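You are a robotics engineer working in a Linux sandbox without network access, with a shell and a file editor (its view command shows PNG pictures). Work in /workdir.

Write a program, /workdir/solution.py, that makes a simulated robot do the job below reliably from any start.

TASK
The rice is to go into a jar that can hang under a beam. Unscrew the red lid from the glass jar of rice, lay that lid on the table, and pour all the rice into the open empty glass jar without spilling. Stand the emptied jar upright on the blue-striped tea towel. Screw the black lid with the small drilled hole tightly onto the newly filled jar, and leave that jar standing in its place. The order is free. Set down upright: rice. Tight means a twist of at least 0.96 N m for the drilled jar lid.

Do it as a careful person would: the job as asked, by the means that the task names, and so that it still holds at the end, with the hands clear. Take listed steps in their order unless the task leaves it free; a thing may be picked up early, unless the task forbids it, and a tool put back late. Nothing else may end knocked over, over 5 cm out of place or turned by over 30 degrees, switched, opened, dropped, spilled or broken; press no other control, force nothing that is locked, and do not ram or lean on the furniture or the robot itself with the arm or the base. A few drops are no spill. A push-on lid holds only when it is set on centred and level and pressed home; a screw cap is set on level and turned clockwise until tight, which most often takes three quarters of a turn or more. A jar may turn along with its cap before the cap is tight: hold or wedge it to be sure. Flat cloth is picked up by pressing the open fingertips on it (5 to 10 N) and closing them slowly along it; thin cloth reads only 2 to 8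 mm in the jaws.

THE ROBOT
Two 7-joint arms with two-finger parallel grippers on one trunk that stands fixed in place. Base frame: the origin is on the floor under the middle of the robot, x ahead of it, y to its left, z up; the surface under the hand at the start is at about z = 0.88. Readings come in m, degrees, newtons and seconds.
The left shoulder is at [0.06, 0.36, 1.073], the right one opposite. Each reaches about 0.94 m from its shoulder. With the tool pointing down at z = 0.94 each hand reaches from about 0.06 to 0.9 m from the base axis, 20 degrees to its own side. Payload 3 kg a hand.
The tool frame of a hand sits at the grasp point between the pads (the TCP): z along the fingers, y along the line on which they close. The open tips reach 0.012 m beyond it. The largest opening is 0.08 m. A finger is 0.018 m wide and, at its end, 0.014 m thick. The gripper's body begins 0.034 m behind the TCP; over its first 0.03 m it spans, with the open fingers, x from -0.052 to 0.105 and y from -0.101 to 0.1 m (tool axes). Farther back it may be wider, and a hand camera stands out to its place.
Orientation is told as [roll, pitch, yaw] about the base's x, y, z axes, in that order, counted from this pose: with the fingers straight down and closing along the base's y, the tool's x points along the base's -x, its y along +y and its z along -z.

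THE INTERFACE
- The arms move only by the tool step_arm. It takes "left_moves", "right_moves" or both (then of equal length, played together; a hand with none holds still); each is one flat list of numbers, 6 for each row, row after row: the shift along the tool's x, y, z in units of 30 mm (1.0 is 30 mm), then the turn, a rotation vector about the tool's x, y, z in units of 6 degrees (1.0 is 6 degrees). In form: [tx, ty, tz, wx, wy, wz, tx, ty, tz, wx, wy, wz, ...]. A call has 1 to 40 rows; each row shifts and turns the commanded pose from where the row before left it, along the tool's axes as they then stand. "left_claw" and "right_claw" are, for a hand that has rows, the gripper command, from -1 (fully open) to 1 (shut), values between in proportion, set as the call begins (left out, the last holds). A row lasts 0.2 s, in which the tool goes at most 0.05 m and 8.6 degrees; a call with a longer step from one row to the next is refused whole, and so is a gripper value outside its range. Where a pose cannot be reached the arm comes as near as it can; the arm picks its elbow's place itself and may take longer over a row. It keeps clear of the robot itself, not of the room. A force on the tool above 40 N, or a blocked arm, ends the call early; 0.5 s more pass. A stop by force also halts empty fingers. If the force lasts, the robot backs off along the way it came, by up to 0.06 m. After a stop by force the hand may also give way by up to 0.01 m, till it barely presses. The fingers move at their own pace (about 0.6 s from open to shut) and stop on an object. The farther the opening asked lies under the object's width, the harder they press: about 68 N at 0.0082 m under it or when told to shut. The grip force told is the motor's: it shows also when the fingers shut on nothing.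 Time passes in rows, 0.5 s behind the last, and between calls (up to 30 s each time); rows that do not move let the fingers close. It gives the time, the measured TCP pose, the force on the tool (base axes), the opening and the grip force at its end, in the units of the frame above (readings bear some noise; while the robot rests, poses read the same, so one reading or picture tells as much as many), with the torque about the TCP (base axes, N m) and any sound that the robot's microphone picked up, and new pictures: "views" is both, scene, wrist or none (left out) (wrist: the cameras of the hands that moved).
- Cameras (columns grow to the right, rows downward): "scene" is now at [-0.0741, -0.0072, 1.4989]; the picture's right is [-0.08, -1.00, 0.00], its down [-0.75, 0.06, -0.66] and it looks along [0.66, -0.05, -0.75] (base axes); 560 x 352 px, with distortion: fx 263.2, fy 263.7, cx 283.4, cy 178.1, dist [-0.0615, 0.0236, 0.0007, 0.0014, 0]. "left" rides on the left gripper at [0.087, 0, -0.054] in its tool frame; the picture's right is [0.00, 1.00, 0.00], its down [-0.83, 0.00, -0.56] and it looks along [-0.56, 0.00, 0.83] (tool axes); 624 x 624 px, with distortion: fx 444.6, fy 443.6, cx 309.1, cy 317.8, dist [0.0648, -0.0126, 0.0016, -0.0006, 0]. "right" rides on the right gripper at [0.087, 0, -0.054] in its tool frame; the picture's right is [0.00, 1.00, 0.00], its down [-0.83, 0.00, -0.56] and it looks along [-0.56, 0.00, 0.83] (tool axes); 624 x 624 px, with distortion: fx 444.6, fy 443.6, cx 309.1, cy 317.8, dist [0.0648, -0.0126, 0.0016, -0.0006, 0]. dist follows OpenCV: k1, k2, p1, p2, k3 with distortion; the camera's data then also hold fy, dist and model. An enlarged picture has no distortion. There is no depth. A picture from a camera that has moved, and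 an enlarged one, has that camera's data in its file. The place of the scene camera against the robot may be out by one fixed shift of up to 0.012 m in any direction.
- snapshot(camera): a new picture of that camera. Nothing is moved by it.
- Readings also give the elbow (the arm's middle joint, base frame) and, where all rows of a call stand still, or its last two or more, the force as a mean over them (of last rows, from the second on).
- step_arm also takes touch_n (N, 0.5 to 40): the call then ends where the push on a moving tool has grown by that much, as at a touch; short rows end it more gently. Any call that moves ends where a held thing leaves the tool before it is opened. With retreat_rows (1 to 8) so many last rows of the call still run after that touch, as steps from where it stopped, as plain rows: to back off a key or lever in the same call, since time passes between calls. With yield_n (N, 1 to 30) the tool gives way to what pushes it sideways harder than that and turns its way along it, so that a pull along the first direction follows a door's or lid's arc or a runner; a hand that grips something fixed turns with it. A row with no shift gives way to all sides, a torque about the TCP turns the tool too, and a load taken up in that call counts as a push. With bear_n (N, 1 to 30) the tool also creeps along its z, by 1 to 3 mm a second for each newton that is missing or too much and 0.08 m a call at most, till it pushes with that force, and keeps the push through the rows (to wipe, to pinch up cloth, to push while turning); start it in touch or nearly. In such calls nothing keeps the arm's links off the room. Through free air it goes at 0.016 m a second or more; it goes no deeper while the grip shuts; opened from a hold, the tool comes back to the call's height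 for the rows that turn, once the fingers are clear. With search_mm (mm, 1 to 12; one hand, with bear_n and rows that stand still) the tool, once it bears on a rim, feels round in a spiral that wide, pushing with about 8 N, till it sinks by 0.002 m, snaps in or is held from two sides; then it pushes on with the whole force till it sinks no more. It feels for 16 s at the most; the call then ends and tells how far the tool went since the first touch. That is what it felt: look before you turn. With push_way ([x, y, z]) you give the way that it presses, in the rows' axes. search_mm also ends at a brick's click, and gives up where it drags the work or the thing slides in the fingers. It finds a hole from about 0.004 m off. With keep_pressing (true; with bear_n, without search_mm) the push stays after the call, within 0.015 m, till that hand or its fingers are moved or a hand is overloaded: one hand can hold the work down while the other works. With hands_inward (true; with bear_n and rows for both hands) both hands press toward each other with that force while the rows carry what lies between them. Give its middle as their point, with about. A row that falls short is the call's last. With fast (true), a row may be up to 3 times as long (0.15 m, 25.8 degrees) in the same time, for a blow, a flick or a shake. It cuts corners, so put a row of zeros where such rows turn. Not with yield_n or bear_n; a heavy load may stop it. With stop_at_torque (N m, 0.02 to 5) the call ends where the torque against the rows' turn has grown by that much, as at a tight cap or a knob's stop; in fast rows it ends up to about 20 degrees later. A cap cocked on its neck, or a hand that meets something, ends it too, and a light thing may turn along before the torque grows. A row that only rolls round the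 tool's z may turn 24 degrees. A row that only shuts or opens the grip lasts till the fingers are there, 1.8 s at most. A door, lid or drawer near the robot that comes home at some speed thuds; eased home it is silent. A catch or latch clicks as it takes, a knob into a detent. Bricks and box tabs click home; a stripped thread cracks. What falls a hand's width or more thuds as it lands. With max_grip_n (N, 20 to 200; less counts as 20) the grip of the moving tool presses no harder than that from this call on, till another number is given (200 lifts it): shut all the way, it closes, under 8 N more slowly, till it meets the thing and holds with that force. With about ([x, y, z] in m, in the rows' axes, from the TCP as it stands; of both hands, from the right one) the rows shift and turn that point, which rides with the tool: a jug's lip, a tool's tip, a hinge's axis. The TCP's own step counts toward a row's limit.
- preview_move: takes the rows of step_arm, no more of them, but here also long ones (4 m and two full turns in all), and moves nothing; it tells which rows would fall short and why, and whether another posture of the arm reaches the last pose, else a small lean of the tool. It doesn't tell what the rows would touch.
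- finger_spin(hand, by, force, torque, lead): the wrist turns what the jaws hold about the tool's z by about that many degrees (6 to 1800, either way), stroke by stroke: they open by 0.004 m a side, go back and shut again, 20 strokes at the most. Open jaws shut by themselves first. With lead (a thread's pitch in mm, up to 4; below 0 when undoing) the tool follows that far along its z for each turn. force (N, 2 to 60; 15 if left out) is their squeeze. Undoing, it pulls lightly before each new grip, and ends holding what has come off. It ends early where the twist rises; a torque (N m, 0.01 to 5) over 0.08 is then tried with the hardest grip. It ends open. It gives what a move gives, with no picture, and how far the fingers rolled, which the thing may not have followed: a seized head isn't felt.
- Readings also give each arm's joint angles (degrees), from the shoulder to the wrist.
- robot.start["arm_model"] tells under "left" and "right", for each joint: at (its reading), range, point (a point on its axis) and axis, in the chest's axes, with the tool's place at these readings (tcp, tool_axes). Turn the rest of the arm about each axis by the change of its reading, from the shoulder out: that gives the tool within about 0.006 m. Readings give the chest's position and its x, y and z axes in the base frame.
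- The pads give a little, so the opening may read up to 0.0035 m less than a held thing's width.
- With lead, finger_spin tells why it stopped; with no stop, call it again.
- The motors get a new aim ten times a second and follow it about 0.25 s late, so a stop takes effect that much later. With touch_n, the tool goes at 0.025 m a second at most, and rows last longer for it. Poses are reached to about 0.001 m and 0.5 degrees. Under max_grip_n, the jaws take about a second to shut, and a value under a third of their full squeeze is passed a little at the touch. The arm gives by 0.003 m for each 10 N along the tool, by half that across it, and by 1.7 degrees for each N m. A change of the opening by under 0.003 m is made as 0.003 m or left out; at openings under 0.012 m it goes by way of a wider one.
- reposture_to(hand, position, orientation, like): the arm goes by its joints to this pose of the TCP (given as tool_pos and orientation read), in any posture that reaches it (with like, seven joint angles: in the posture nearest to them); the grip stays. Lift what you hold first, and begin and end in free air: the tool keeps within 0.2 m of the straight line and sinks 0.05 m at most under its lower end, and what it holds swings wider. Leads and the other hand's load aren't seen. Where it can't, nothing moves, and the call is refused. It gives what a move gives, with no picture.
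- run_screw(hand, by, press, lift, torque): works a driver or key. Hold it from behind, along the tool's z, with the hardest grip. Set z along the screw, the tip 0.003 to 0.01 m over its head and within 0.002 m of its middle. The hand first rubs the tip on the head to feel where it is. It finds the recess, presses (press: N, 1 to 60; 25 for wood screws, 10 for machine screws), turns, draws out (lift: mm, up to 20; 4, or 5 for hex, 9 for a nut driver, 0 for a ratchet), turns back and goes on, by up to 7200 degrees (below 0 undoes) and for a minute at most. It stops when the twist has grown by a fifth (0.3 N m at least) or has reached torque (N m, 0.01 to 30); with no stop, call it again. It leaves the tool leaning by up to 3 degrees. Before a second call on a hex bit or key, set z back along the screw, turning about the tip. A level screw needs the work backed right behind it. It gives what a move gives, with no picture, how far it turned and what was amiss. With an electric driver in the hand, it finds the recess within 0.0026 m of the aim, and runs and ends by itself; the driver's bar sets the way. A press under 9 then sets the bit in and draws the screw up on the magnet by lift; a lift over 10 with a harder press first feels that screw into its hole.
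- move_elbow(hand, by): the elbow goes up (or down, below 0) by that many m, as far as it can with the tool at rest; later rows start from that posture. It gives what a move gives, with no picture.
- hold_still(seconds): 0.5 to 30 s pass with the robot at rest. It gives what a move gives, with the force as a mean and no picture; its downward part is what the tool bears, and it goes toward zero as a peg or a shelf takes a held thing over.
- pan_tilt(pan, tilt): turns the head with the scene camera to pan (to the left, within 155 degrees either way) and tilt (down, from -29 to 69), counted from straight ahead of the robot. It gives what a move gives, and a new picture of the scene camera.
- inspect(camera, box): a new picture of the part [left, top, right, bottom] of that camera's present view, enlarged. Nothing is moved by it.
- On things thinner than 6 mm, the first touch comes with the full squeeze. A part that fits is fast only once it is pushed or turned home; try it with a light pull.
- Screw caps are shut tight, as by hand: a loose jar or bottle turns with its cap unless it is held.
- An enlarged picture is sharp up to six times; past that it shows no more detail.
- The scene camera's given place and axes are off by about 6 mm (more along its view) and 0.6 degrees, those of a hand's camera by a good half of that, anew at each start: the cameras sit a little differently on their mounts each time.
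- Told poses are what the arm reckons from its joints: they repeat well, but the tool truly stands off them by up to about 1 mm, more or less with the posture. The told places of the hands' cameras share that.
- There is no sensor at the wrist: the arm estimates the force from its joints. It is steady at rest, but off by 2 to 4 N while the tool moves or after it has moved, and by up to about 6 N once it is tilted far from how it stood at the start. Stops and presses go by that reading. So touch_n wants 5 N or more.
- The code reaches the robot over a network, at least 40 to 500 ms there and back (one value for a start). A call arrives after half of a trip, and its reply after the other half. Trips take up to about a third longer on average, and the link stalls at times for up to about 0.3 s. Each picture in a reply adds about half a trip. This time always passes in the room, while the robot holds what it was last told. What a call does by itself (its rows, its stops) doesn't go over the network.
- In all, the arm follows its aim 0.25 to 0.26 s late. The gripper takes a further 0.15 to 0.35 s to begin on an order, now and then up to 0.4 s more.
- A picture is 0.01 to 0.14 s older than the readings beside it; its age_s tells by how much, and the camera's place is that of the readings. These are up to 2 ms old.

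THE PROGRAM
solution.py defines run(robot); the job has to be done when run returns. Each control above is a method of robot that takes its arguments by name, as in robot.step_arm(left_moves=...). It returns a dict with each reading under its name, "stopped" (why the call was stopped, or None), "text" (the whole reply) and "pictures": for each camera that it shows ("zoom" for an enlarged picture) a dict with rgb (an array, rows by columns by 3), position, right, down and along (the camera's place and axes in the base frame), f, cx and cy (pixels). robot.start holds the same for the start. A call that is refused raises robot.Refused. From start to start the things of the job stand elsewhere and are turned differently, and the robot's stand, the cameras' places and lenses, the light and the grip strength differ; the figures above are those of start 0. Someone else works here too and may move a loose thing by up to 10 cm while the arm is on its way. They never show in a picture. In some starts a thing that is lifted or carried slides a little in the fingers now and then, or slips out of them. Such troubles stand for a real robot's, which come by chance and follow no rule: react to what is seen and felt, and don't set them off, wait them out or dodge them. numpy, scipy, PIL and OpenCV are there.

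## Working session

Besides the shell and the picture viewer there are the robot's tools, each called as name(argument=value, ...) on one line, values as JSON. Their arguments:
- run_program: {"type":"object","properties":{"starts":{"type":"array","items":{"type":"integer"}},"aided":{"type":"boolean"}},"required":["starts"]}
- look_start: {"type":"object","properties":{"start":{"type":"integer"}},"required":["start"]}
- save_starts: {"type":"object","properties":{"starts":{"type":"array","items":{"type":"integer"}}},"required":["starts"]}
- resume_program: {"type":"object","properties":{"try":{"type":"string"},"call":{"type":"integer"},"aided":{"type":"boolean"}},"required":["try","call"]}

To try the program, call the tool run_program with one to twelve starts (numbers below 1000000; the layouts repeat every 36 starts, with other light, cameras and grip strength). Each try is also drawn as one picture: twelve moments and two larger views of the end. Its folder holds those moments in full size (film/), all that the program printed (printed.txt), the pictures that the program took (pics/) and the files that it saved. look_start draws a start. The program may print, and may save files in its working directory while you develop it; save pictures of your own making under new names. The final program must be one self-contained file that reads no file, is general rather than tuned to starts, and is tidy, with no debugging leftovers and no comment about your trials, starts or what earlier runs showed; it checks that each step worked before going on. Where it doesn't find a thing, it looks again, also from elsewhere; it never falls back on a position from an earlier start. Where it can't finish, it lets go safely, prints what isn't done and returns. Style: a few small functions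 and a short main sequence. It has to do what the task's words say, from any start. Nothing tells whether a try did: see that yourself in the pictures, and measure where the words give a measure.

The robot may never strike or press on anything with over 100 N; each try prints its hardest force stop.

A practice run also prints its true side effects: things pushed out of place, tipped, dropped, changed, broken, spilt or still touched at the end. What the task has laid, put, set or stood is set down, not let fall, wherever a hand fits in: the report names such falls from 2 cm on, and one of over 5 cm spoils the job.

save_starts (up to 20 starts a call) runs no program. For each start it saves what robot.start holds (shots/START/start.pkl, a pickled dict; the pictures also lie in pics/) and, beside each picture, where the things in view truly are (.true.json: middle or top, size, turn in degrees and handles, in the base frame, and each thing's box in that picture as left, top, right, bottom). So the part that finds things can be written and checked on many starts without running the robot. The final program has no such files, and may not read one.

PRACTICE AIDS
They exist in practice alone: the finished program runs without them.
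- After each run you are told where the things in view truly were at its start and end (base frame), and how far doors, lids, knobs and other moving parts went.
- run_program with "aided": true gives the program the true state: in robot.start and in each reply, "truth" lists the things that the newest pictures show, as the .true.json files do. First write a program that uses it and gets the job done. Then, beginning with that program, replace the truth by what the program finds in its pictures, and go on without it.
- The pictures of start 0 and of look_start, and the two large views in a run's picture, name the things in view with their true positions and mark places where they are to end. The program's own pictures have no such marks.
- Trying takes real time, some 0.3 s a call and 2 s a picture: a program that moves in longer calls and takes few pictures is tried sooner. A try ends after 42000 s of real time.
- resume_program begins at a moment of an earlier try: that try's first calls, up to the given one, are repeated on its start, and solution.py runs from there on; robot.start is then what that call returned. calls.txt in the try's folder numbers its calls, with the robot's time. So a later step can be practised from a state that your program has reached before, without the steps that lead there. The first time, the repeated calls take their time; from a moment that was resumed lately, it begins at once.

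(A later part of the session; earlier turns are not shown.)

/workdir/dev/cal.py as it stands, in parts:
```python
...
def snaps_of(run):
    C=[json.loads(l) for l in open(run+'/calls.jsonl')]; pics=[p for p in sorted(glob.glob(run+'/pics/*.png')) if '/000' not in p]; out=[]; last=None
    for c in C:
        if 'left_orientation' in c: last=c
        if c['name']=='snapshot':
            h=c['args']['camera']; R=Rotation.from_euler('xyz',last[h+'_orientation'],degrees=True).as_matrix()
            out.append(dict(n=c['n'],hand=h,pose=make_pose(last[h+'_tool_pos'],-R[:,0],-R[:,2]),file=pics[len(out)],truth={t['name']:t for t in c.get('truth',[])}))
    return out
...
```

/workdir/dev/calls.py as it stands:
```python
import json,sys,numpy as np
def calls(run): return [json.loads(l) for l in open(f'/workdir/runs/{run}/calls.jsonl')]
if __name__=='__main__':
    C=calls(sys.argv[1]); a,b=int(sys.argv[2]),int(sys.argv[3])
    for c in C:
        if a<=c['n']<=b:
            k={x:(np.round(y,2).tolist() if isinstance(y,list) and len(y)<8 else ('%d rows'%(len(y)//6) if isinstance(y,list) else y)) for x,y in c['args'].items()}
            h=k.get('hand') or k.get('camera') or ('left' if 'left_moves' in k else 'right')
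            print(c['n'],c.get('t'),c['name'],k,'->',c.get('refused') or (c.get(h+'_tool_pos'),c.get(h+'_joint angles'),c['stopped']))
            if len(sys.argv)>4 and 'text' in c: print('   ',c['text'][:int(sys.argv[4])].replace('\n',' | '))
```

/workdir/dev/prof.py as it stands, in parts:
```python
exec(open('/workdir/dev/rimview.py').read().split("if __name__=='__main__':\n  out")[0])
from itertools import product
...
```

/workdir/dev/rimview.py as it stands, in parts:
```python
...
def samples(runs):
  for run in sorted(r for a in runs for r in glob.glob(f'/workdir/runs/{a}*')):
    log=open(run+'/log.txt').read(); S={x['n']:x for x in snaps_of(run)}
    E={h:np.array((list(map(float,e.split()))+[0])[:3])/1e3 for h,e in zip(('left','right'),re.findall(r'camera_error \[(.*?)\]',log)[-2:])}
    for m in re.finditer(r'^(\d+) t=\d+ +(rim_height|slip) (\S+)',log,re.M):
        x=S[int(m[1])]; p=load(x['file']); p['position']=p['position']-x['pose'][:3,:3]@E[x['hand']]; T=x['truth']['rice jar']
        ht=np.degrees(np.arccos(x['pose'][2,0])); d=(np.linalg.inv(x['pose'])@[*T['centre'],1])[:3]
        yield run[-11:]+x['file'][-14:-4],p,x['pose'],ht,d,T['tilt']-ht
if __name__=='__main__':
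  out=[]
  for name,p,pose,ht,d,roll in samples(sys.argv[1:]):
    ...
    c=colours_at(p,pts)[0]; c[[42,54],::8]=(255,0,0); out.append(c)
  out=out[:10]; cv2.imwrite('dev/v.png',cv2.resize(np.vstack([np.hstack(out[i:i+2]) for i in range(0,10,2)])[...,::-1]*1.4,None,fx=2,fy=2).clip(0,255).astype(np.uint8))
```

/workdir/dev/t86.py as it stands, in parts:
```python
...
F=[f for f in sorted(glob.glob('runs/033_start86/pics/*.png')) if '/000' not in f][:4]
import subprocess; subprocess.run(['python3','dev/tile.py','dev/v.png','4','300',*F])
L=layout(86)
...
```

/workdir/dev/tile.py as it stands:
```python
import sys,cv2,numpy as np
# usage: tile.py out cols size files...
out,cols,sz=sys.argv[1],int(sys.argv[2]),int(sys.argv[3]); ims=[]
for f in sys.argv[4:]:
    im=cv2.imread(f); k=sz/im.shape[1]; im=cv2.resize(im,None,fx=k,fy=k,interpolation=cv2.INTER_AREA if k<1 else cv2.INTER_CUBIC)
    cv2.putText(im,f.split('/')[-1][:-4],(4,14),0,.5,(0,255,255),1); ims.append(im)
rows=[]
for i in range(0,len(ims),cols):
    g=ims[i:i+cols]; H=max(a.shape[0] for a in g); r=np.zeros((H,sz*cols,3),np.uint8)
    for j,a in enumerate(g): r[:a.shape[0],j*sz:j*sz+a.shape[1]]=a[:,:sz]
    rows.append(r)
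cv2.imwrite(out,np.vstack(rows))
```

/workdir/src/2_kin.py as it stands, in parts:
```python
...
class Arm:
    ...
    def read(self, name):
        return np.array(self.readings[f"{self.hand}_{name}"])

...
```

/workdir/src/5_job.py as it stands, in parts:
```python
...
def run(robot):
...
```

run_program(starts=[86,88,89,91,92,93,94,95,96], aided=true)

```text
start 86: the program ran to its end; ended at 530 s after 245 calls; force stops 0; side effects: none; picture: runs/034_start86/film.png
truly, at the start (base frame, m): rice jar middle [0.339, -0.274, 0.942], turned 79.0 degrees; jam jar middle [0.365, 0.074, 0.942], turned 93.0 degrees; tea towel middle [0.722, 0.25, 0.881], its own corners [[0.538, 0.379, 0.882], [0.536, 0.136, 0.881], [0.897, 0.127, 0.882], [0.9, 0.37, 0.882]], 100% lying open; jar lid middle [0.339, -0.274, 1.001], turned 79.0 degrees
truly, at the end (base frame, m): rice jar middle [0.63, 0.247, 0.943], turned 109.0 degrees; jam jar middle [0.366, 0.078, 0.942], turned 96.0 degrees; tea towel middle [0.722, 0.25, 0.881], its own corners [[0.538, 0.379, 0.882], [0.536, 0.136, 0.881], [0.897, 0.127, 0.882], [0.9, 0.37, 0.882]], 100% lying open; gear slider middle [0.614, -0.54, 1.133], slid to 0.0 (shut 0.0, open 0.01); drill driver direction switch middle [0.618, -0.526, 1.062], slid to 0.004 (shut -0.004, open 0.004); drill driver chuck middle [0.663, -0.455, 1.098], turned to 0.0 degrees (shut 0.0, open 360.0); drill driver middle [0.61, -0.536, 1.017], turned 55.0 degrees; drill driver trigger middle [0.63, -0.513, 1.043], slid to -0.0 (shut 0.0, open 0.009)
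truly, parts that move: drill driver chuck turns from 0 (shut) to 360 (open) degrees: 0 at the start, 0 to 0 on the way, 0 at the end; drill driver trigger slides from 0 (shut) to 9 (open) mm: -0 at the start, -0 to -0 on the way, -0 at the end; drill driver direction switch slides from -4 (shut) to 4 (open) mm: 4 at the start, 4 to 4 on the way, 4 at the end; gear slider slides from 0 (shut) to 10 (open) mm: 0 at the start, 0 to 0 on the way, 0 at the end; drill driver battery release turns from 0 (shut) to 10 (open) degrees: -0 at the start, -0 to -0 on the way, -0 at the end
Done.

start 88: the program ran to its end; ended at 588 s after 251 calls; force stops 0; side effects: none; picture: runs/034_start88/film.png
truly, at the start (base frame, m): rice jar middle [0.215, -0.168, 0.942], turned -88.0 degrees; jam jar middle [0.425, -0.189, 0.942], turned -155.0 degrees; tea towel middle [0.672, 0.2, 0.881], its own corners [[0.488, 0.329, 0.882], [0.486, 0.086, 0.881], [0.847, 0.077, 0.882], [0.85, 0.32, 0.882]], 100% lying open; drill driver chuck middle [0.613, -0.505, 1.098], turned to 0.0 degrees (shut 0.0, open 360.0); drilled jar lid middle [0.34, 0.14, 0.885], turned -90.0 degrees; gear slider middle [0.564, -0.59, 1.133], slid to 0.0 (shut 0.0, open 0.01); jar lid middle [0.215, -0.168, 1.001], turned -89.0 degrees
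truly, at the end (base frame, m): rice jar middle [0.644, 0.203, 0.943], turned 0.0 degrees; jam jar middle [0.423, -0.189, 0.942], turned -158.0 degrees; tea towel middle [0.672, 0.2, 0.881], its own corners [[0.488, 0.329, 0.882], [0.486, 0.086, 0.881], [0.847, 0.077, 0.882], [0.85, 0.32, 0.882]], 100% lying open; gear slider middle [0.564, -0.59, 1.133], slid to 0.0 (shut 0.0, open 0.01); drill driver chuck middle [0.613, -0.505, 1.098], turned to 0.0 degrees (shut 0.0, open 360.0); drill driver direction switch middle [0.568, -0.576, 1.062], slid to 0.004 (shut -0.004, open 0.004); drill driver middle [0.56, -0.586, 1.017], turned 55.0 degrees; drill driver trigger middle [0.58, -0.563, 1.043], slid to -0.0 (shut 0.0, open 0.009); battery pack middle [0.574, -0.573, 0.906], turned 53.0 degrees; drill driver battery release middle [0.602, -0.524, 0.91], turned to -0.0 degrees (shut 0.0, open 10.0)
truly, parts that move: drill driver chuck turns from 0 (shut) to 360 (open) degrees: 0 at the start, 0 to 0 on the way, 0 at the end; gear slider slides from 0 (shut) to 10 (open) mm: 0 at the start, 0 to 0 on the way, 0 at the end; drill driver direction switch slides from -4 (shut) to 4 (open) mm: 4 at the start, 4 to 4 on the way, 4 at the end; drill driver trigger slides from 0 (shut) to 9 (open) mm: -0 at the start, -0 to -0 on the way, -0 at the end; drill driver battery release turns from 0 (shut) to 10 (open) degrees: -0 at the start, -0 to -0 on the way, -0 at the end
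Done.

start 89: the program ran to its end; ended at 447 s after 234 calls; force stops 0; side effects: none; picture: runs/034_start89/film.png
truly, at the start (base frame, m): rice jar middle [0.403, -0.368, 0.942], turned -1.0 degrees; jam jar middle [0.34, 0.026, 0.942], turned 85.0 degrees; tea towel middle [0.672, 0.2, 0.881], its own corners [[0.488, 0.329, 0.882], [0.486, 0.086, 0.881], [0.847, 0.077, 0.882], [0.85, 0.32, 0.882]], 100% lying open; jar lid middle [0.403, -0.368, 1.001], turned -1.0 degrees; drill driver chuck middle [0.613, -0.505, 1.098], turned to 0.0 degrees (shut 0.0, open 360.0); gear slider middle [0.564, -0.59, 1.133], slid to 0.0 (shut 0.0, open 0.01)
truly, at the end (base frame, m): rice jar middle [0.703, 0.192, 0.943], turned 59.0 degrees; jam jar middle [0.34, 0.026, 0.942], turned 82.0 degrees; tea towel middle [0.672, 0.2, 0.881], its own corners [[0.488, 0.329, 0.882], [0.486, 0.086, 0.881], [0.847, 0.077, 0.882], [0.85, 0.32, 0.882]], 100% lying open; gear slider middle [0.564, -0.59, 1.133], slid to 0.0 (shut 0.0, open 0.01); drill driver chuck middle [0.613, -0.505, 1.098], turned to 0.0 degrees (shut 0.0, open 360.0); drill driver direction switch middle [0.568, -0.576, 1.062], slid to 0.004 (shut -0.004, open 0.004); drill driver middle [0.56, -0.586, 1.017], turned 55.0 degrees; drill driver trigger middle [0.58, -0.563, 1.043], slid to -0.0 (shut 0.0, open 0.009); battery pack middle [0.574, -0.573, 0.906], turned 53.0 degrees; drill driver battery release middle [0.602, -0.524, 0.91], turned to -0.0 degrees (shut 0.0, open 10.0)
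truly, parts that move: drill driver chuck turns from 0 (shut) to 360 (open) degrees: 0 at the start, 0 to 0 on the way, 0 at the end; gear slider slides from 0 (shut) to 10 (open) mm: 0 at the start, 0 to 0 on the way, 0 at the end; drill driver direction switch slides from -4 (shut) to 4 (open) mm: 4 at the start, 4 to 4 on the way, 4 at the end; drill driver trigger slides from 0 (shut) to 9 (open) mm: -0 at the start, -0 to -0 on the way, -0 at the end; drill driver battery release turns from 0 (shut) to 10 (open) degrees: -0 at the start, -0 to -0 on the way, -0 at the end
Done.

start 91: the program ran to its end; ended at 478 s after 248 calls; force stops 0; side effects: none; picture: runs/034_start91/film.png
truly, at the start (base frame, m): rice jar middle [0.291, 0.006, 0.942], turned 73.0 degrees; jam jar middle [0.468, -0.077, 0.942], turned -170.0 degrees; tea towel middle [0.722, 0.199, 0.881], its own corners [[0.538, 0.329, 0.882], [0.536, 0.086, 0.881], [0.897, 0.077, 0.882], [0.9, 0.32, 0.882]], 100% lying open; jar lid middle [0.291, 0.006, 1.001], turned 73.0 degrees
truly, at the end (base frame, m): rice jar middle [0.634, 0.198, 0.943], turned 139.0 degrees; jam jar middle [0.466, -0.077, 0.942], turned -171.0 degrees; tea towel middle [0.722, 0.199, 0.881], its own corners [[0.538, 0.329, 0.882], [0.536, 0.086, 0.881], [0.897, 0.077, 0.882], [0.9, 0.32, 0.882]], 100% lying open; gear slider middle [0.614, -0.591, 1.133], slid to 0.0 (shut 0.0, open 0.01); drill driver chuck middle [0.663, -0.505, 1.098], turned to 0.0 degrees (shut 0.0, open 360.0); drill driver direction switch middle [0.617, -0.576, 1.062], slid to 0.004 (shut -0.004, open 0.004); drill driver middle [0.61, -0.586, 1.017], turned 55.0 degrees; drill driver trigger middle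 [0.63, -0.563, 1.043], slid to -0.0 (shut 0.0, open 0.009)
truly, parts that move: drill driver chuck turns from 0 (shut) to 360 (open) degrees: 0 at the start, 0 to 0 on the way, 0 at the end; drill driver trigger slides from 0 (shut) to 9 (open) mm: -0 at the start, -0 to -0 on the way, -0 at the end; gear slider slides from 0 (shut) to 10 (open) mm: 0 at the start, 0 to 0 on the way, 0 at the end; drill driver direction switch slides from -4 (shut) to 4 (open) mm: 4 at the start, 4 to 4 on the way, 4 at the end; drill driver battery release turns from 0 (shut) to 10 (open) degrees: -0 at the start, -0 to -0 on the way, -0 at the end
While setting the black lid on: the black lid has moved.
Done.

start 92: the program ran to its end; ended at 635 s after 312 calls; force stops 0; side effects: none; picture: runs/034_start92/film.png
truly, at the start (base frame, m): rice jar middle [0.466, -0.343, 0.942], turned 27.0 degrees; jam jar middle [0.494, -0.016, 0.942], turned 42.0 degrees; tea towel middle [0.722, 0.2, 0.881], its own corners [[0.538, 0.329, 0.882], [0.536, 0.086, 0.881], [0.897, 0.077, 0.882], [0.9, 0.32, 0.882]], 100% lying open; jar lid middle [0.466, -0.343, 1.001], turned 27.0 degrees; drill driver chuck middle [0.663, -0.505, 1.098], turned to 0.0 degrees (shut 0.0, open 360.0); drilled jar lid middle [0.39, 0.14, 0.885], turned -90.0 degrees; timber block middle [0.59, -0.21, 0.902], turned -86.0 degrees
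truly, at the end (base frame, m): rice jar middle [0.63, 0.2, 0.943], turned 60.0 degrees; jam jar middle [0.492, -0.01, 0.942], turned 43.0 degrees; tea towel middle [0.722, 0.2, 0.881], its own corners [[0.538, 0.329, 0.882], [0.536, 0.086, 0.881], [0.897, 0.077, 0.882], [0.9, 0.32, 0.882]], 100% lying open; gear slider middle [0.614, -0.59, 1.133], slid to 0.0 (shut 0.0, open 0.01); drill driver chuck middle [0.663, -0.505, 1.098], turned to 0.0 degrees (shut 0.0, open 360.0); drill driver direction switch middle [0.618, -0.576, 1.062], slid to 0.004 (shut -0.004, open 0.004); drill driver middle [0.61, -0.586, 1.017], turned 55.0 degrees; drill driver trigger middle [0.63, -0.563, 1.043], slid to -0.0 (shut 0.0, open 0.009)
truly, parts that move: drill driver chuck turns from 0 (shut) to 360 (open) degrees: 0 at the start, 0 to 0 on the way, 0 at the end; drill driver trigger slides from 0 (shut) to 9 (open) mm: -0 at the start, -0 to -0 on the way, -0 at the end; gear slider slides from 0 (shut) to 10 (open) mm: 0 at the start, 0 to 0 on the way, 0 at the end; drill driver direction switch slides from -4 (shut) to 4 (open) mm: 4 at the start, 4 to 4 on the way, 4 at the end; drill driver battery release turns from 0 (shut) to 10 (open) degrees: -0 at the start, -0 to -0 on the way, -0 at the end
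While pouring the rice: the rice jar slipped out of the hand.
Done.

start 93: the program ran to its end; ended at 570 s after 263 calls; force stops 0; side effects: none; picture: runs/034_start93/film.png
truly, at the start (base frame, m): rice jar middle [0.245, -0.262, 0.942], turned 179.0 degrees; jam jar middle [0.43, -0.161, 0.942], turned 90.0 degrees; tea towel middle [0.672, 0.2, 0.881], its own corners [[0.488, 0.329, 0.882], [0.486, 0.086, 0.881], [0.847, 0.077, 0.882], [0.85, 0.32, 0.882]], 100% lying open; drill driver chuck middle [0.613, -0.505, 1.098], turned to 0.0 degrees (shut 0.0, open 360.0); gear slider middle [0.564, -0.59, 1.133], slid to 0.0 (shut 0.0, open 0.01); drill driver trigger middle [0.58, -0.563, 1.043], slid to -0.0 (shut 0.0, open 0.009); drill driver middle [0.56, -0.586, 1.017], turned 55.0 degrees; wood screw middle [0.547, -0.399, 0.887], turned 166.0 degrees; wood screw middle [0.557, -0.4, 0.887], turned -149.0 degrees; wood screw middle [0.514, -0.399, 0.887], turned 16.0 degrees; wood screw middle [0.529, -0.4, 0.887], turned -19.0 degrees; timber block middle [0.54, -0.21, 0.902], turned -86.0 degrees; cross screwdriver middle [0.67, -0.4, 0.895], turned -82.0 degrees; screw tin middle [0.53, -0.4, 0.888], turned -90.0 degrees; wood screw middle [0.503, -0.4, 0.887], turned -29.0 degrees; drill driver battery release middle [0.602, -0.524, 0.91], turned to -0.0 degrees (shut 0.0, open 10.0)
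truly, at the end (base frame, m): rice jar middle [0.645, 0.204, 0.943], turned -91.0 degrees; jam jar middle [0.427, -0.158, 0.942], turned 87.0 degrees; tea towel middle [0.672, 0.2, 0.881], its own corners [[0.488, 0.329, 0.882], [0.486, 0.086, 0.881], [0.847, 0.077, 0.882], [0.85, 0.32, 0.882]], 100% lying open; gear slider middle [0.564, -0.59, 1.133], slid to 0.0 (shut 0.0, open 0.01); drill driver chuck middle [0.613, -0.505, 1.098], turned to 0.0 degrees (shut 0.0, open 360.0); drill driver middle [0.56, -0.586, 1.017], turned 55.0 degrees; drill driver trigger middle [0.58, -0.563, 1.043], slid to -0.0 (shut 0.0, open 0.009); battery pack middle [0.574, -0.573, 0.906], turned 53.0 degrees; drill driver battery release middle [0.602, -0.524, 0.91], turned to -0.0 degrees (shut 0.0, open 10.0)
truly, parts that move: drill driver chuck turns from 0 (shut) to 360 (open) degrees: 0 at the start, 0 to 0 on the way, 0 at the end; gear slider slides from 0 (shut) to 10 (open) mm: 0 at the start, 0 to 0 on the way, 0 at the end; drill driver trigger slides from 0 (shut) to 9 (open) mm: -0 at the start, -0 to -0 on the way, -0 at the end; drill driver battery release turns from 0 (shut) to 10 (open) degrees: -0 at the start, -0 to -0 on the way, -0 at the end
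Done.

start 94: the program ran to its end; ended at 628 s after 289 calls; force stops 1, the hardest at 40 N; side effects: none; picture: runs/034_start94/film.png
truly, at the start (base frame, m): rice jar middle [0.29, -0.276, 0.942], turned 48.0 degrees; jam jar middle [0.249, -0.009, 0.942], turned -158.0 degrees; tea towel middle [0.672, 0.149, 0.881], its own corners [[0.488, 0.279, 0.882], [0.486, 0.036, 0.881], [0.847, 0.027, 0.882], [0.85, 0.27, 0.882]], 100% lying open; drill driver chuck middle [0.613, -0.555, 1.098], turned to 0.0 degrees (shut 0.0, open 360.0); gear slider middle [0.564, -0.641, 1.133], slid to 0.0 (shut 0.0, open 0.01); timber block middle [0.54, -0.26, 0.902], turned -86.0 degrees; jar lid middle [0.29, -0.276, 1.001], turned 48.0 degrees; drill driver direction switch middle [0.567, -0.626, 1.062], slid to 0.004 (shut -0.004, open 0.004); drill driver trigger middle [0.58, -0.613, 1.043], slid to -0.0 (shut 0.0, open 0.009); drilled jar lid middle [0.34, 0.09, 0.885], turned -90.0 degrees; drill driver middle [0.56, -0.636, 1.017], turned 55.0 degrees
truly, at the end (base frame, m): rice jar middle [0.58, 0.15, 0.943], turned 45.0 degrees; jam jar middle [0.253, -0.01, 0.942], turned -148.0 degrees; tea towel middle [0.672, 0.149, 0.881], its own corners [[0.488, 0.279, 0.882], [0.486, 0.036, 0.881], [0.847, 0.027, 0.882], [0.85, 0.27, 0.882]], 100% lying open; gear slider middle [0.564, -0.641, 1.133], slid to 0.0 (shut 0.0, open 0.01); drill driver chuck middle [0.613, -0.555, 1.098], turned to 0.0 degrees (shut 0.0, open 360.0); drill driver direction switch middle [0.567, -0.626, 1.062], slid to 0.004 (shut -0.004, open 0.004); drill driver middle [0.56, -0.636, 1.017], turned 55.0 degrees; drill driver trigger middle [0.58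, -0.613, 1.043], slid to -0.0 (shut 0.0, open 0.009); drill driver battery release middle [0.602, -0.574, 0.91], turned to -0.0 degrees (shut 0.0, open 10.0)
truly, parts that move: drill driver chuck turns from 0 (shut) to 360 (open) degrees: 0 at the start, 0 to 0 on the way, 0 at the end; gear slider slides from 0 (shut) to 10 (open) mm: 0 at the start, 0 to 0 on the way, 0 at the end; drill driver direction switch slides from -4 (shut) to 4 (open) mm: 4 at the start, 4 to 4 on the way, 4 at the end; drill driver trigger slides from 0 (shut) to 9 (open) mm: -0 at the start, -0 to -0 on the way, -0 at the end; drill driver battery release turns from 0 (shut) to 10 (open) degrees: -0 at the start, -0 to -0 on the way, -0 at the end
While standing the emptied jar on the towel: the left arm did not get through: stopped in row 5 (left hand): the force on the tool passed its limit at 40 N (the readings are from after the stop); the commanded pose is now the measured one.
Done.

start 95: the program ran to its end; ended at 511 s after 240 calls; force stops 0; side effects: none; picture: runs/034_start95/film.png
truly, at the start (base frame, m): rice jar middle [0.376, -0.255, 0.942], turned -150.0 degrees; jam jar middle [0.355, 0.027, 0.942], turned 4.0 degrees; tea towel middle [0.672, 0.199, 0.881], its own corners [[0.488, 0.329, 0.882], [0.486, 0.086, 0.881], [0.847, 0.077, 0.882], [0.85, 0.32, 0.882]], 100% lying open; jar lid middle [0.376, -0.255, 1.001], turned -150.0 degrees; drill driver chuck middle [0.613, -0.505, 1.098], turned to 0.0 degrees (shut 0.0, open 360.0); gear slider middle [0.564, -0.591, 1.133], slid to 0.0 (shut 0.0, open 0.01); drill driver direction switch middle [0.567, -0.576, 1.062], slid to 0.004 (shut -0.004, open 0.004); timber block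 middle [0.54, -0.21, 0.902], turned -86.0 degrees; drill driver trigger middle [0.58, -0.563, 1.043], slid to -0.0 (shut 0.0, open 0.009); drill driver middle [0.56, -0.586, 1.017], turned 55.0 degrees; drilled jar lid middle [0.34, 0.14, 0.885], turned -90.0 degrees
truly, at the end (base frame, m): rice jar middle [0.705, 0.191, 0.943], turned -120.0 degrees; jam jar middle [0.354, 0.027, 0.942], turned 1.0 degrees; tea towel middle [0.672, 0.199, 0.881], its own corners [[0.488, 0.329, 0.882], [0.486, 0.086, 0.881], [0.847, 0.077, 0.882], [0.85, 0.32, 0.882]], 100% lying open; gear slider middle [0.564, -0.591, 1.133], slid to 0.0 (shut 0.0, open 0.01); drill driver chuck middle [0.613, -0.505, 1.098], turned to 0.0 degrees (shut 0.0, open 360.0); drill driver direction switch middle [0.567, -0.576, 1.062], slid to 0.004 (shut -0.004, open 0.004); drill driver middle [0.56, -0.586, 1.017], turned 55.0 degrees; drill driver trigger middle [0.58, -0.563, 1.043], slid to -0.0 (shut 0.0, open 0.009); battery pack middle [0.574, -0.573, 0.906], turned 53.0 degrees; drill driver battery release middle [0.602, -0.524, 0.91], turned to -0.0 degrees (shut 0.0, open 10.0)
truly, parts that move: drill driver chuck turns from 0 (shut) to 360 (open) degrees: 0 at the start, 0 to 0 on the way, 0 at the end; gear slider slides from 0 (shut) to 10 (open) mm: 0 at the start, 0 to 0 on the way, 0 at the end; drill driver direction switch slides from -4 (shut) to 4 (open) mm: 4 at the start, 4 to 4 on the way, 4 at the end; drill driver trigger slides from 0 (shut) to 9 (open) mm: -0 at the start, -0 to -0 on the way, -0 at the end; drill driver battery release turns from 0 (shut) to 10 (open) degrees: -0 at the start, -0 to -0 on the way, -0 at the end
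Done.

start 96: the program ran to its end; ended at 466 s after 248 calls; force stops 0; side effects: none; picture: runs/034_start96/film.png
truly, at the start (base frame, m): rice jar middle [0.369, -0.204, 0.942], turned -122.0 degrees; jam jar middle [0.333, 0.15, 0.942], turned -107.0 degrees; tea towel middle [0.772, 0.299, 0.881], its own corners [[0.588, 0.429, 0.882], [0.586, 0.186, 0.881], [0.947, 0.177, 0.882], [0.95, 0.42, 0.882]], 100% lying open; jar lid middle [0.369, -0.204, 1.001], turned -122.0 degrees; drill driver chuck middle [0.713, -0.405, 1.098], turned to 0.0 degrees (shut 0.0, open 360.0); timber block middle [0.64, -0.11, 0.902], turned -86.0 degrees
truly, at the end (base frame, m): rice jar middle [0.684, 0.296, 0.943], turned -89.0 degrees; jam jar middle [0.33, 0.148, 0.942], turned -110.0 degrees; tea towel middle [0.772, 0.299, 0.881], its own corners [[0.588, 0.429, 0.882], [0.586, 0.186, 0.881], [0.947, 0.177, 0.882], [0.95, 0.42, 0.882]], 100% lying open; gear slider middle [0.664, -0.491, 1.133], slid to 0.0 (shut 0.0, open 0.01); drill driver direction switch middle [0.667, -0.476, 1.062], slid to 0.004 (shut -0.004, open 0.004); drill driver middle [0.66, -0.486, 1.017], turned 55.0 degrees; drill driver chuck middle [0.713, -0.405, 1.098], turned to 0.0 degrees (shut 0.0, open 360.0); drill driver trigger middle [0.68, -0.463, 1.043], slid to -0.0 (shut 0.0, open 0.009)
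truly, parts that move: drill driver chuck turns from 0 (shut) to 360 (open) degrees: 0 at the start, 0 to 0 on the way, 0 at the end; drill driver trigger slides from 0 (shut) to 9 (open) mm: -0 at the start, -0 to -0 on the way, -0 at the end; gear slider slides from 0 (shut) to 10 (open) mm: 0 at the start, 0 to 0 on the way, 0 at the end; drill driver direction switch slides from -4 (shut) to 4 (open) mm: 4 at the start, 4 to 4 on the way, 4 at the end
Done.
```

```bash
cd /workdir; python3 dev/sum.py 034 | grep -v "torque grew" | cut -c1-170
```

```text
== 034_start86 ['241', 't=521']
  cam ['[0.8093 0.5549 2.    ]', '[-4.1779 -1.4725 -0.    ]'] min match 0.59 errs 1 2 0 1 0 1 2 1 0 2 3 1 1 1
  slips 0,0.0/-0,-0 0,0.0/-0,0 0,0.0/-1,0 -2,0.0/-0,0 0,0.0/0,-0 0,0.0/-1,0 0,0.0/-1,0
   186 t=400    right [0.3714, 0.0773, 1.0142] F [-3.2, 3.7, 6.2] Tz 0.1 -0.04 w 0.0684 g 67.4  lid -120.0 [0.372, 0.077, 1.006] jar 99.0
== 034_start88 ['247', 't=577']
  cam ['[ 1.8364 -2.8643  8.    ]', '[-1.9355 -1.0939  2.    ]'] min match 0.56 errs 2 2 0 1 0 0 1 1 1 1 1 1 1 2
  slips 0,0.0/-1,0 0,0.0/-1,-0 0,0.0/-0,0 0,0.0/-0,0 0,0.0/-1,0 0,0.0/-1,-0 0,0.0/-1,0
== 034_start89 ['232', 't=442']
  cam ['[-0.4119 -1.7209 -0.    ]', '[-2.5317  0.6378 -0.    ]'] min match 0.64 errs 1 1 1 2 1 0 1 2 1 2 2 2 2 1
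  slips -2,0.0/-0,0 0,0.0/-1,0 -2,0.0/-1,0 -2,0.0/0,-0 -2,0.0/-0,-0 -2,0.0/-0,0 -2,0.0/-0,0
== 034_start91 ['244', 't=471']
  cam ['[ 2.5131  3.503  -4.    ]', '[ 0.4874 -3.3435 -2.    ]'] min match 0.52 errs 1 1 0 1 0 0 2 1 1 1 2 4 1 1 1
  slips 10,0.0/35,0 14,0.0/36,0 18,0.0/36,0 18,0.0/36,-0 18,3.0/36,0 18,3.0/35,-0 18,3.0/36,0
   129 t=232    moved drilled jar lid [0.436, 0.148, 0.885] tilt 0 FREE (was [0.39, 0.14, 0.885])
   173 t=329   !! pick the black lid has moved 
   173 t=329   !! set_lid_on the black lid has moved 
== 034_start92 ['310', 't=630']
  cam ['[-2.0361  1.9229  2.    ]', '[0.5236 0.5549 4.    ]'] min match 0.61 errs 1 1 1 1 1 1 0 1 1 0 1 1 1 1 1 1 2 2 2 2
  slips 2,0.0/3,0 2,0.0/2,0 2,0.0/2,0 2,0.0/2,-0 2,0.0/2,-0 2,0.0/2,0 2,0.0/3,-0
   81 t=138 shift rice jar  
   154 t=317   !! pour the rice jar slipped out of the hand 
== 034_start93 ['259', 't=562']
  cam ['[ 0.9056  2.1913 -0.    ]', '[ 0.4562 -2.1073 -8.    ]'] min match 0.59 errs 1 1 1 0 2 1 1 1 1 1 1 1 2 2 3 1
  slips 0,0.0/-1,0 0,0.0/-0,0 0,0.0/-0,-0 0,0.0/0,-0 0,0.0/-1,0 0,0.0/-0,0 0,0.0/-0,0
   81 t=148 shift rice jar  
== 034_start94 ['285', 't=620']
  cam ['[-7.8325  2.0137  2.    ]', '[2.2213 3.0867 2.    ]'] min match 0.55 errs 1 2 0 0 1 0 1 1 0 1 1 2 1 1 1
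  slips 0,0.0/-1,0 0,0.0/-0,-0 0,0.0/-0,-0 0,0.0/-0,-1 0,0.0/-0,-0 0,0.0/0,-1 0,0.0/0,0
   165 t=346   !! set_down the left arm did not get through: stopped in row 5 (left hand): the force on the tool passed its limit at 40 N (the readings are from after the
   165 t=346   !! stand_on_towel the left arm did not get through: stopped in row 5 (left hand): the force on the tool passed its limit at 40 N (the readings are from aft
   194 t=404 shift rice jar  
   229 t=500    right [0.2543, -0.0084, 1.0133] F [-2.5, 2.1, 4.6] Tz 0.1 0.0 w 0.0684 g 68.4  lid -88.0 [0.254, -0.008, 1.005] jar -146.0
== 034_start95 ['238', 't=506']
  cam ['[0.9877 0.0853 6.    ]', '[-2.2672 -1.1287  2.    ]'] min match 0.64 errs 1 0 0 1 1 1 1 1 1 1 3 1 1 1
  slips -2,0.0/-1,0 -2,0.0/-1,-0 -2,0.0/-1,0 -2,0.0/-1,0 -2,0.0/-1,-0 -2,0.0/-2,-0 -2,0.0/-1,0
== 034_start96 ['246', 't=461']
  cam ['[-5.6335  3.4848  6.    ]', '[ 0.3009  0.749  -6.    ]'] min match 0.53 errs 1 0 1 1 2 2 1 1 1 0 2 1 2 1
  slips -2,0.0/-1,0 -2,0.0/-1,-0 -2,0.0/-2,0 -2,0.0/-1,0 -2,0.0/-1,0 -2,0.0/-1,-0 -2,0.0/-1,0
   193 t=360    right [0.3313, 0.1485, 1.0129] F [0.5, 0.0, 0.6] Tz 0.01 -0.06 w 0.0684 g 67.8 ght hand): it sank and bears again, or is held from two sides; the commande
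```

```bash
cd /workdir; python3 dev/slides.py 034 | cut -c1-170; echo; sed -n '/t=.* pour/,/set_lid_on/p' runs/034_start91/log.txt | cut -c1-150 | head -24; echo; grep -B7 -A8 "slipped" runs/034_start92/log.txt | cut -c1-150 | head -22; echo; python3 dev/calls.py 034_start94 161 167 | cut -c1-250
```

```text
034_start86 184 step_arm t 381 right drilled jar lid d [1.4 0.1 8.9] -> [1.  0.2 8.5] dtilt -0->3 at 0 w 68.4->68.4 z 1.0185
034_start91 129 step_arm t 232 left rice jar d [1.  0.2 4.2] -> [-35.3  -0.3   4.1] dtilt 0->-0 at 0 w 68.4->69.5 z 0.9823
034_start92 207 step_arm t 416 left rice jar d [0.4 0.1 5.4] -> [-3.   0.2  4.3] dtilt -0->1 at 0 w 68.3->68.4 z 0.983
034_start92 228 step_arm t 462 left rice jar d [-2.2 -0.4  4.9] -> [4.1 0.5 4.9] dtilt -0->4 at 0 w 68.4->68.2 z 0.9839

121 t=212 pour
129 t=232    moved rice jar [0.577, -0.077, 0.947] tilt 0  in left [-35   0   4]
129 t=232    moved drilled jar lid [0.436, 0.148, 0.885] tilt 0 FREE (was [0.39, 0.14, 0.885])
134 t=241   look right second jar [ 0.4682 -0.077 ] shift 0.5 match 0.57 err [ 0.2 -0. ] tool [ 0.  -0.2]
135 t=241   slip 10,0.0 at 60 true 35,0 w 0.0695
137 t=247   slip 14,0.0 at 75 true 36,0 w 0.0695
139 t=253   slip 18,0.0 at 90 true 36,0 w 0.0695
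141 t=258   slip 18,0.0 at 105 true 36,-0 w 0.0695
143 t=264   slip 18,3.0 at 120 true 36,0 w 0.0695
145 t=270   slip 18,3.0 at 138 true 35,-0 w 0.0695
147 t=276   slip 18,3.0 at 153 true 36,0 w 0.0695
151 t=293 stand_on_towel
155 t=300 carry left 
156 t=304 set_down left
157 t=306    left {'touch_n': 6} [0.63, 0.1998, 0.9801] F [-3.9, 0.8, -2.9] Tz 0.19 0.08 w 0.0695 g 68.1 ft hand): the force on the tool changed by as
158 t=308    moved rice jar [0.635, 0.196, 0.943] tilt 0  in left [-37  -3   4]
159 t=310 check rice jar
165 t=318   look left rice jar [0.6355 0.1973] shift 5.7 match 0.72 err [ 1.5 -0.7] tool [0.1 1.6]
167 t=318 set_lid_on

143 t=289 carry right 
144 t=294 set_down right
145 t=298    right {'touch_n': 6} [0.37, -0.3706, 0.8945] F [-1.2, -0.9, -0.8] Tz 0.05 -0.13 w 0.0684 g 68.1 
146 t=300    moved jar lid [0.37, -0.371, 0.885] tilt 0  in right [ 0  0 10]
149 t=305   look right red lid [ 0.37   -0.3706] shift 0.0 match 0.71 err [-0.   0.4] tool [-0.4 -0.1]
149 t=305 pour
154 t=317    left {} [0.329, -0.1763, 1.0427] F [1.9, -1.4, 1.2] Tz -0.28 -0.02 w 0.0187 g 0.1 ft hand): the held thing left the tool; the commanded p
154 t=317   !! pour the rice jar slipped out of the hand 
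154 t=317 withdraw
160 t=329 pour
160 t=329 hold rice jar
160 t=329 survey 
160 t=329 withdraw
184 t=365   look left rice jar [ 0.3302 -0.1815] shift 2.1 match 0.63 err [ 0.2 -0.5] tool [-0.   0.6]
184 t=365   plan_hold rice jar [ 0.3302 -0.1815] 20 [('left', -75, np.float64(52.1)), ('left', -75, np.float64(52.2))] 4s
192 t=383   look left rice jar [ 0.3297 -0.1815] shift 0.5 match 0.62 err [-0.3 -0.5] tool [0.  0.4]

161 332.5 reposture_to {'hand': 'right', 'position': [0.48, -0.56, 1.34], 'orientation': [0.01, 0.01, 90.0], 'like': [-25.0, -12.0, 0.0, 92.0, 0.0, 100.0, -115.0]} -> ([0.4833, -0.5577, 1.3404], [-23.4, -12.1, -1.4, 92.2, -0.2, 99.7, -114.7], None)
162 333.5 reposture_to {'hand': 'right', 'position': [0.48, -0.56, 1.34], 'orientation': [0.01, 0.01, 90.0], 'like': [-25.0, -12.0, 0.0, 92.0, 0.0, 100.0, -115.0]} -> ([0.4834, -0.5572, 1.3404], [-23.4, -12.2, -1.3, 92.2, -0.3, 99.7, -114.6], None)
163 338.9 step_arm {'left_moves': '22 rows'} -> ([0.5815, 0.1495, 0.9824], [-3.4, 22.2, 4.2, 124.9, 89.2, 88.2, 32.9], None)
164 344.5 step_arm {'left_moves': '27 rows', 'touch_n': 6} -> ([0.5819, 0.1493, 0.9421], [-1.5, 27.6, 2.1, 123.2, 89.6, 88.7, 29.2], "stopped in row 24 (left hand): the force on the tool changed by as much as was asked; the commanded pose now lies on
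165 346.2 step_arm {'left_moves': '7 rows', 'touch_n': 6} -> ([0.582, 0.149, 0.9408], [-1.6, 28.0, 2.2, 123.0, 89.7, 89.0, 28.8], 'stopped in row 5 (left hand): the force on the tool passed its limit at 40 N (the readings are from after the stop); th
166 350.1 step_arm {'left_moves': '14 rows'} -> ([0.43, 0.191, 0.9815], [-4.5, 17.7, 0.7, 131.7, 60.0, 106.3, 25.8], None)
167 355.6 step_arm {'left_moves': '26 rows', 'touch_n': 6} -> ([0.4307, 0.1903, 0.9394], [-4.3, 23.7, 0.9, 130.2, 59.3, 103.8, 21.9], "stopped in row 23 (left hand): the force on the tool changed by as much as was asked; the commanded pose now lies o
```

```bash
cd /workdir; python3 - <<'E'
exec(open('/workdir/dev/rimview.py').read().split("if __name__=='__main__':\n  out")[0])
import subprocess
f=[p['file'] for n,p,*_ in samples(['034_start91'])]; S=snaps_of('runs/034_start91'); i=[x['file'][-13:] for x in S].index(f[-1][-13:])
subprocess.run(['python3','dev/tile.py','dev/v.png','3','400',f[0],f[3],f[5],S[i+1]['file'],S[i+2]['file'],[x['file'] for x in S[i+3:] ][-1]])
E
```

```text
(no output)
```

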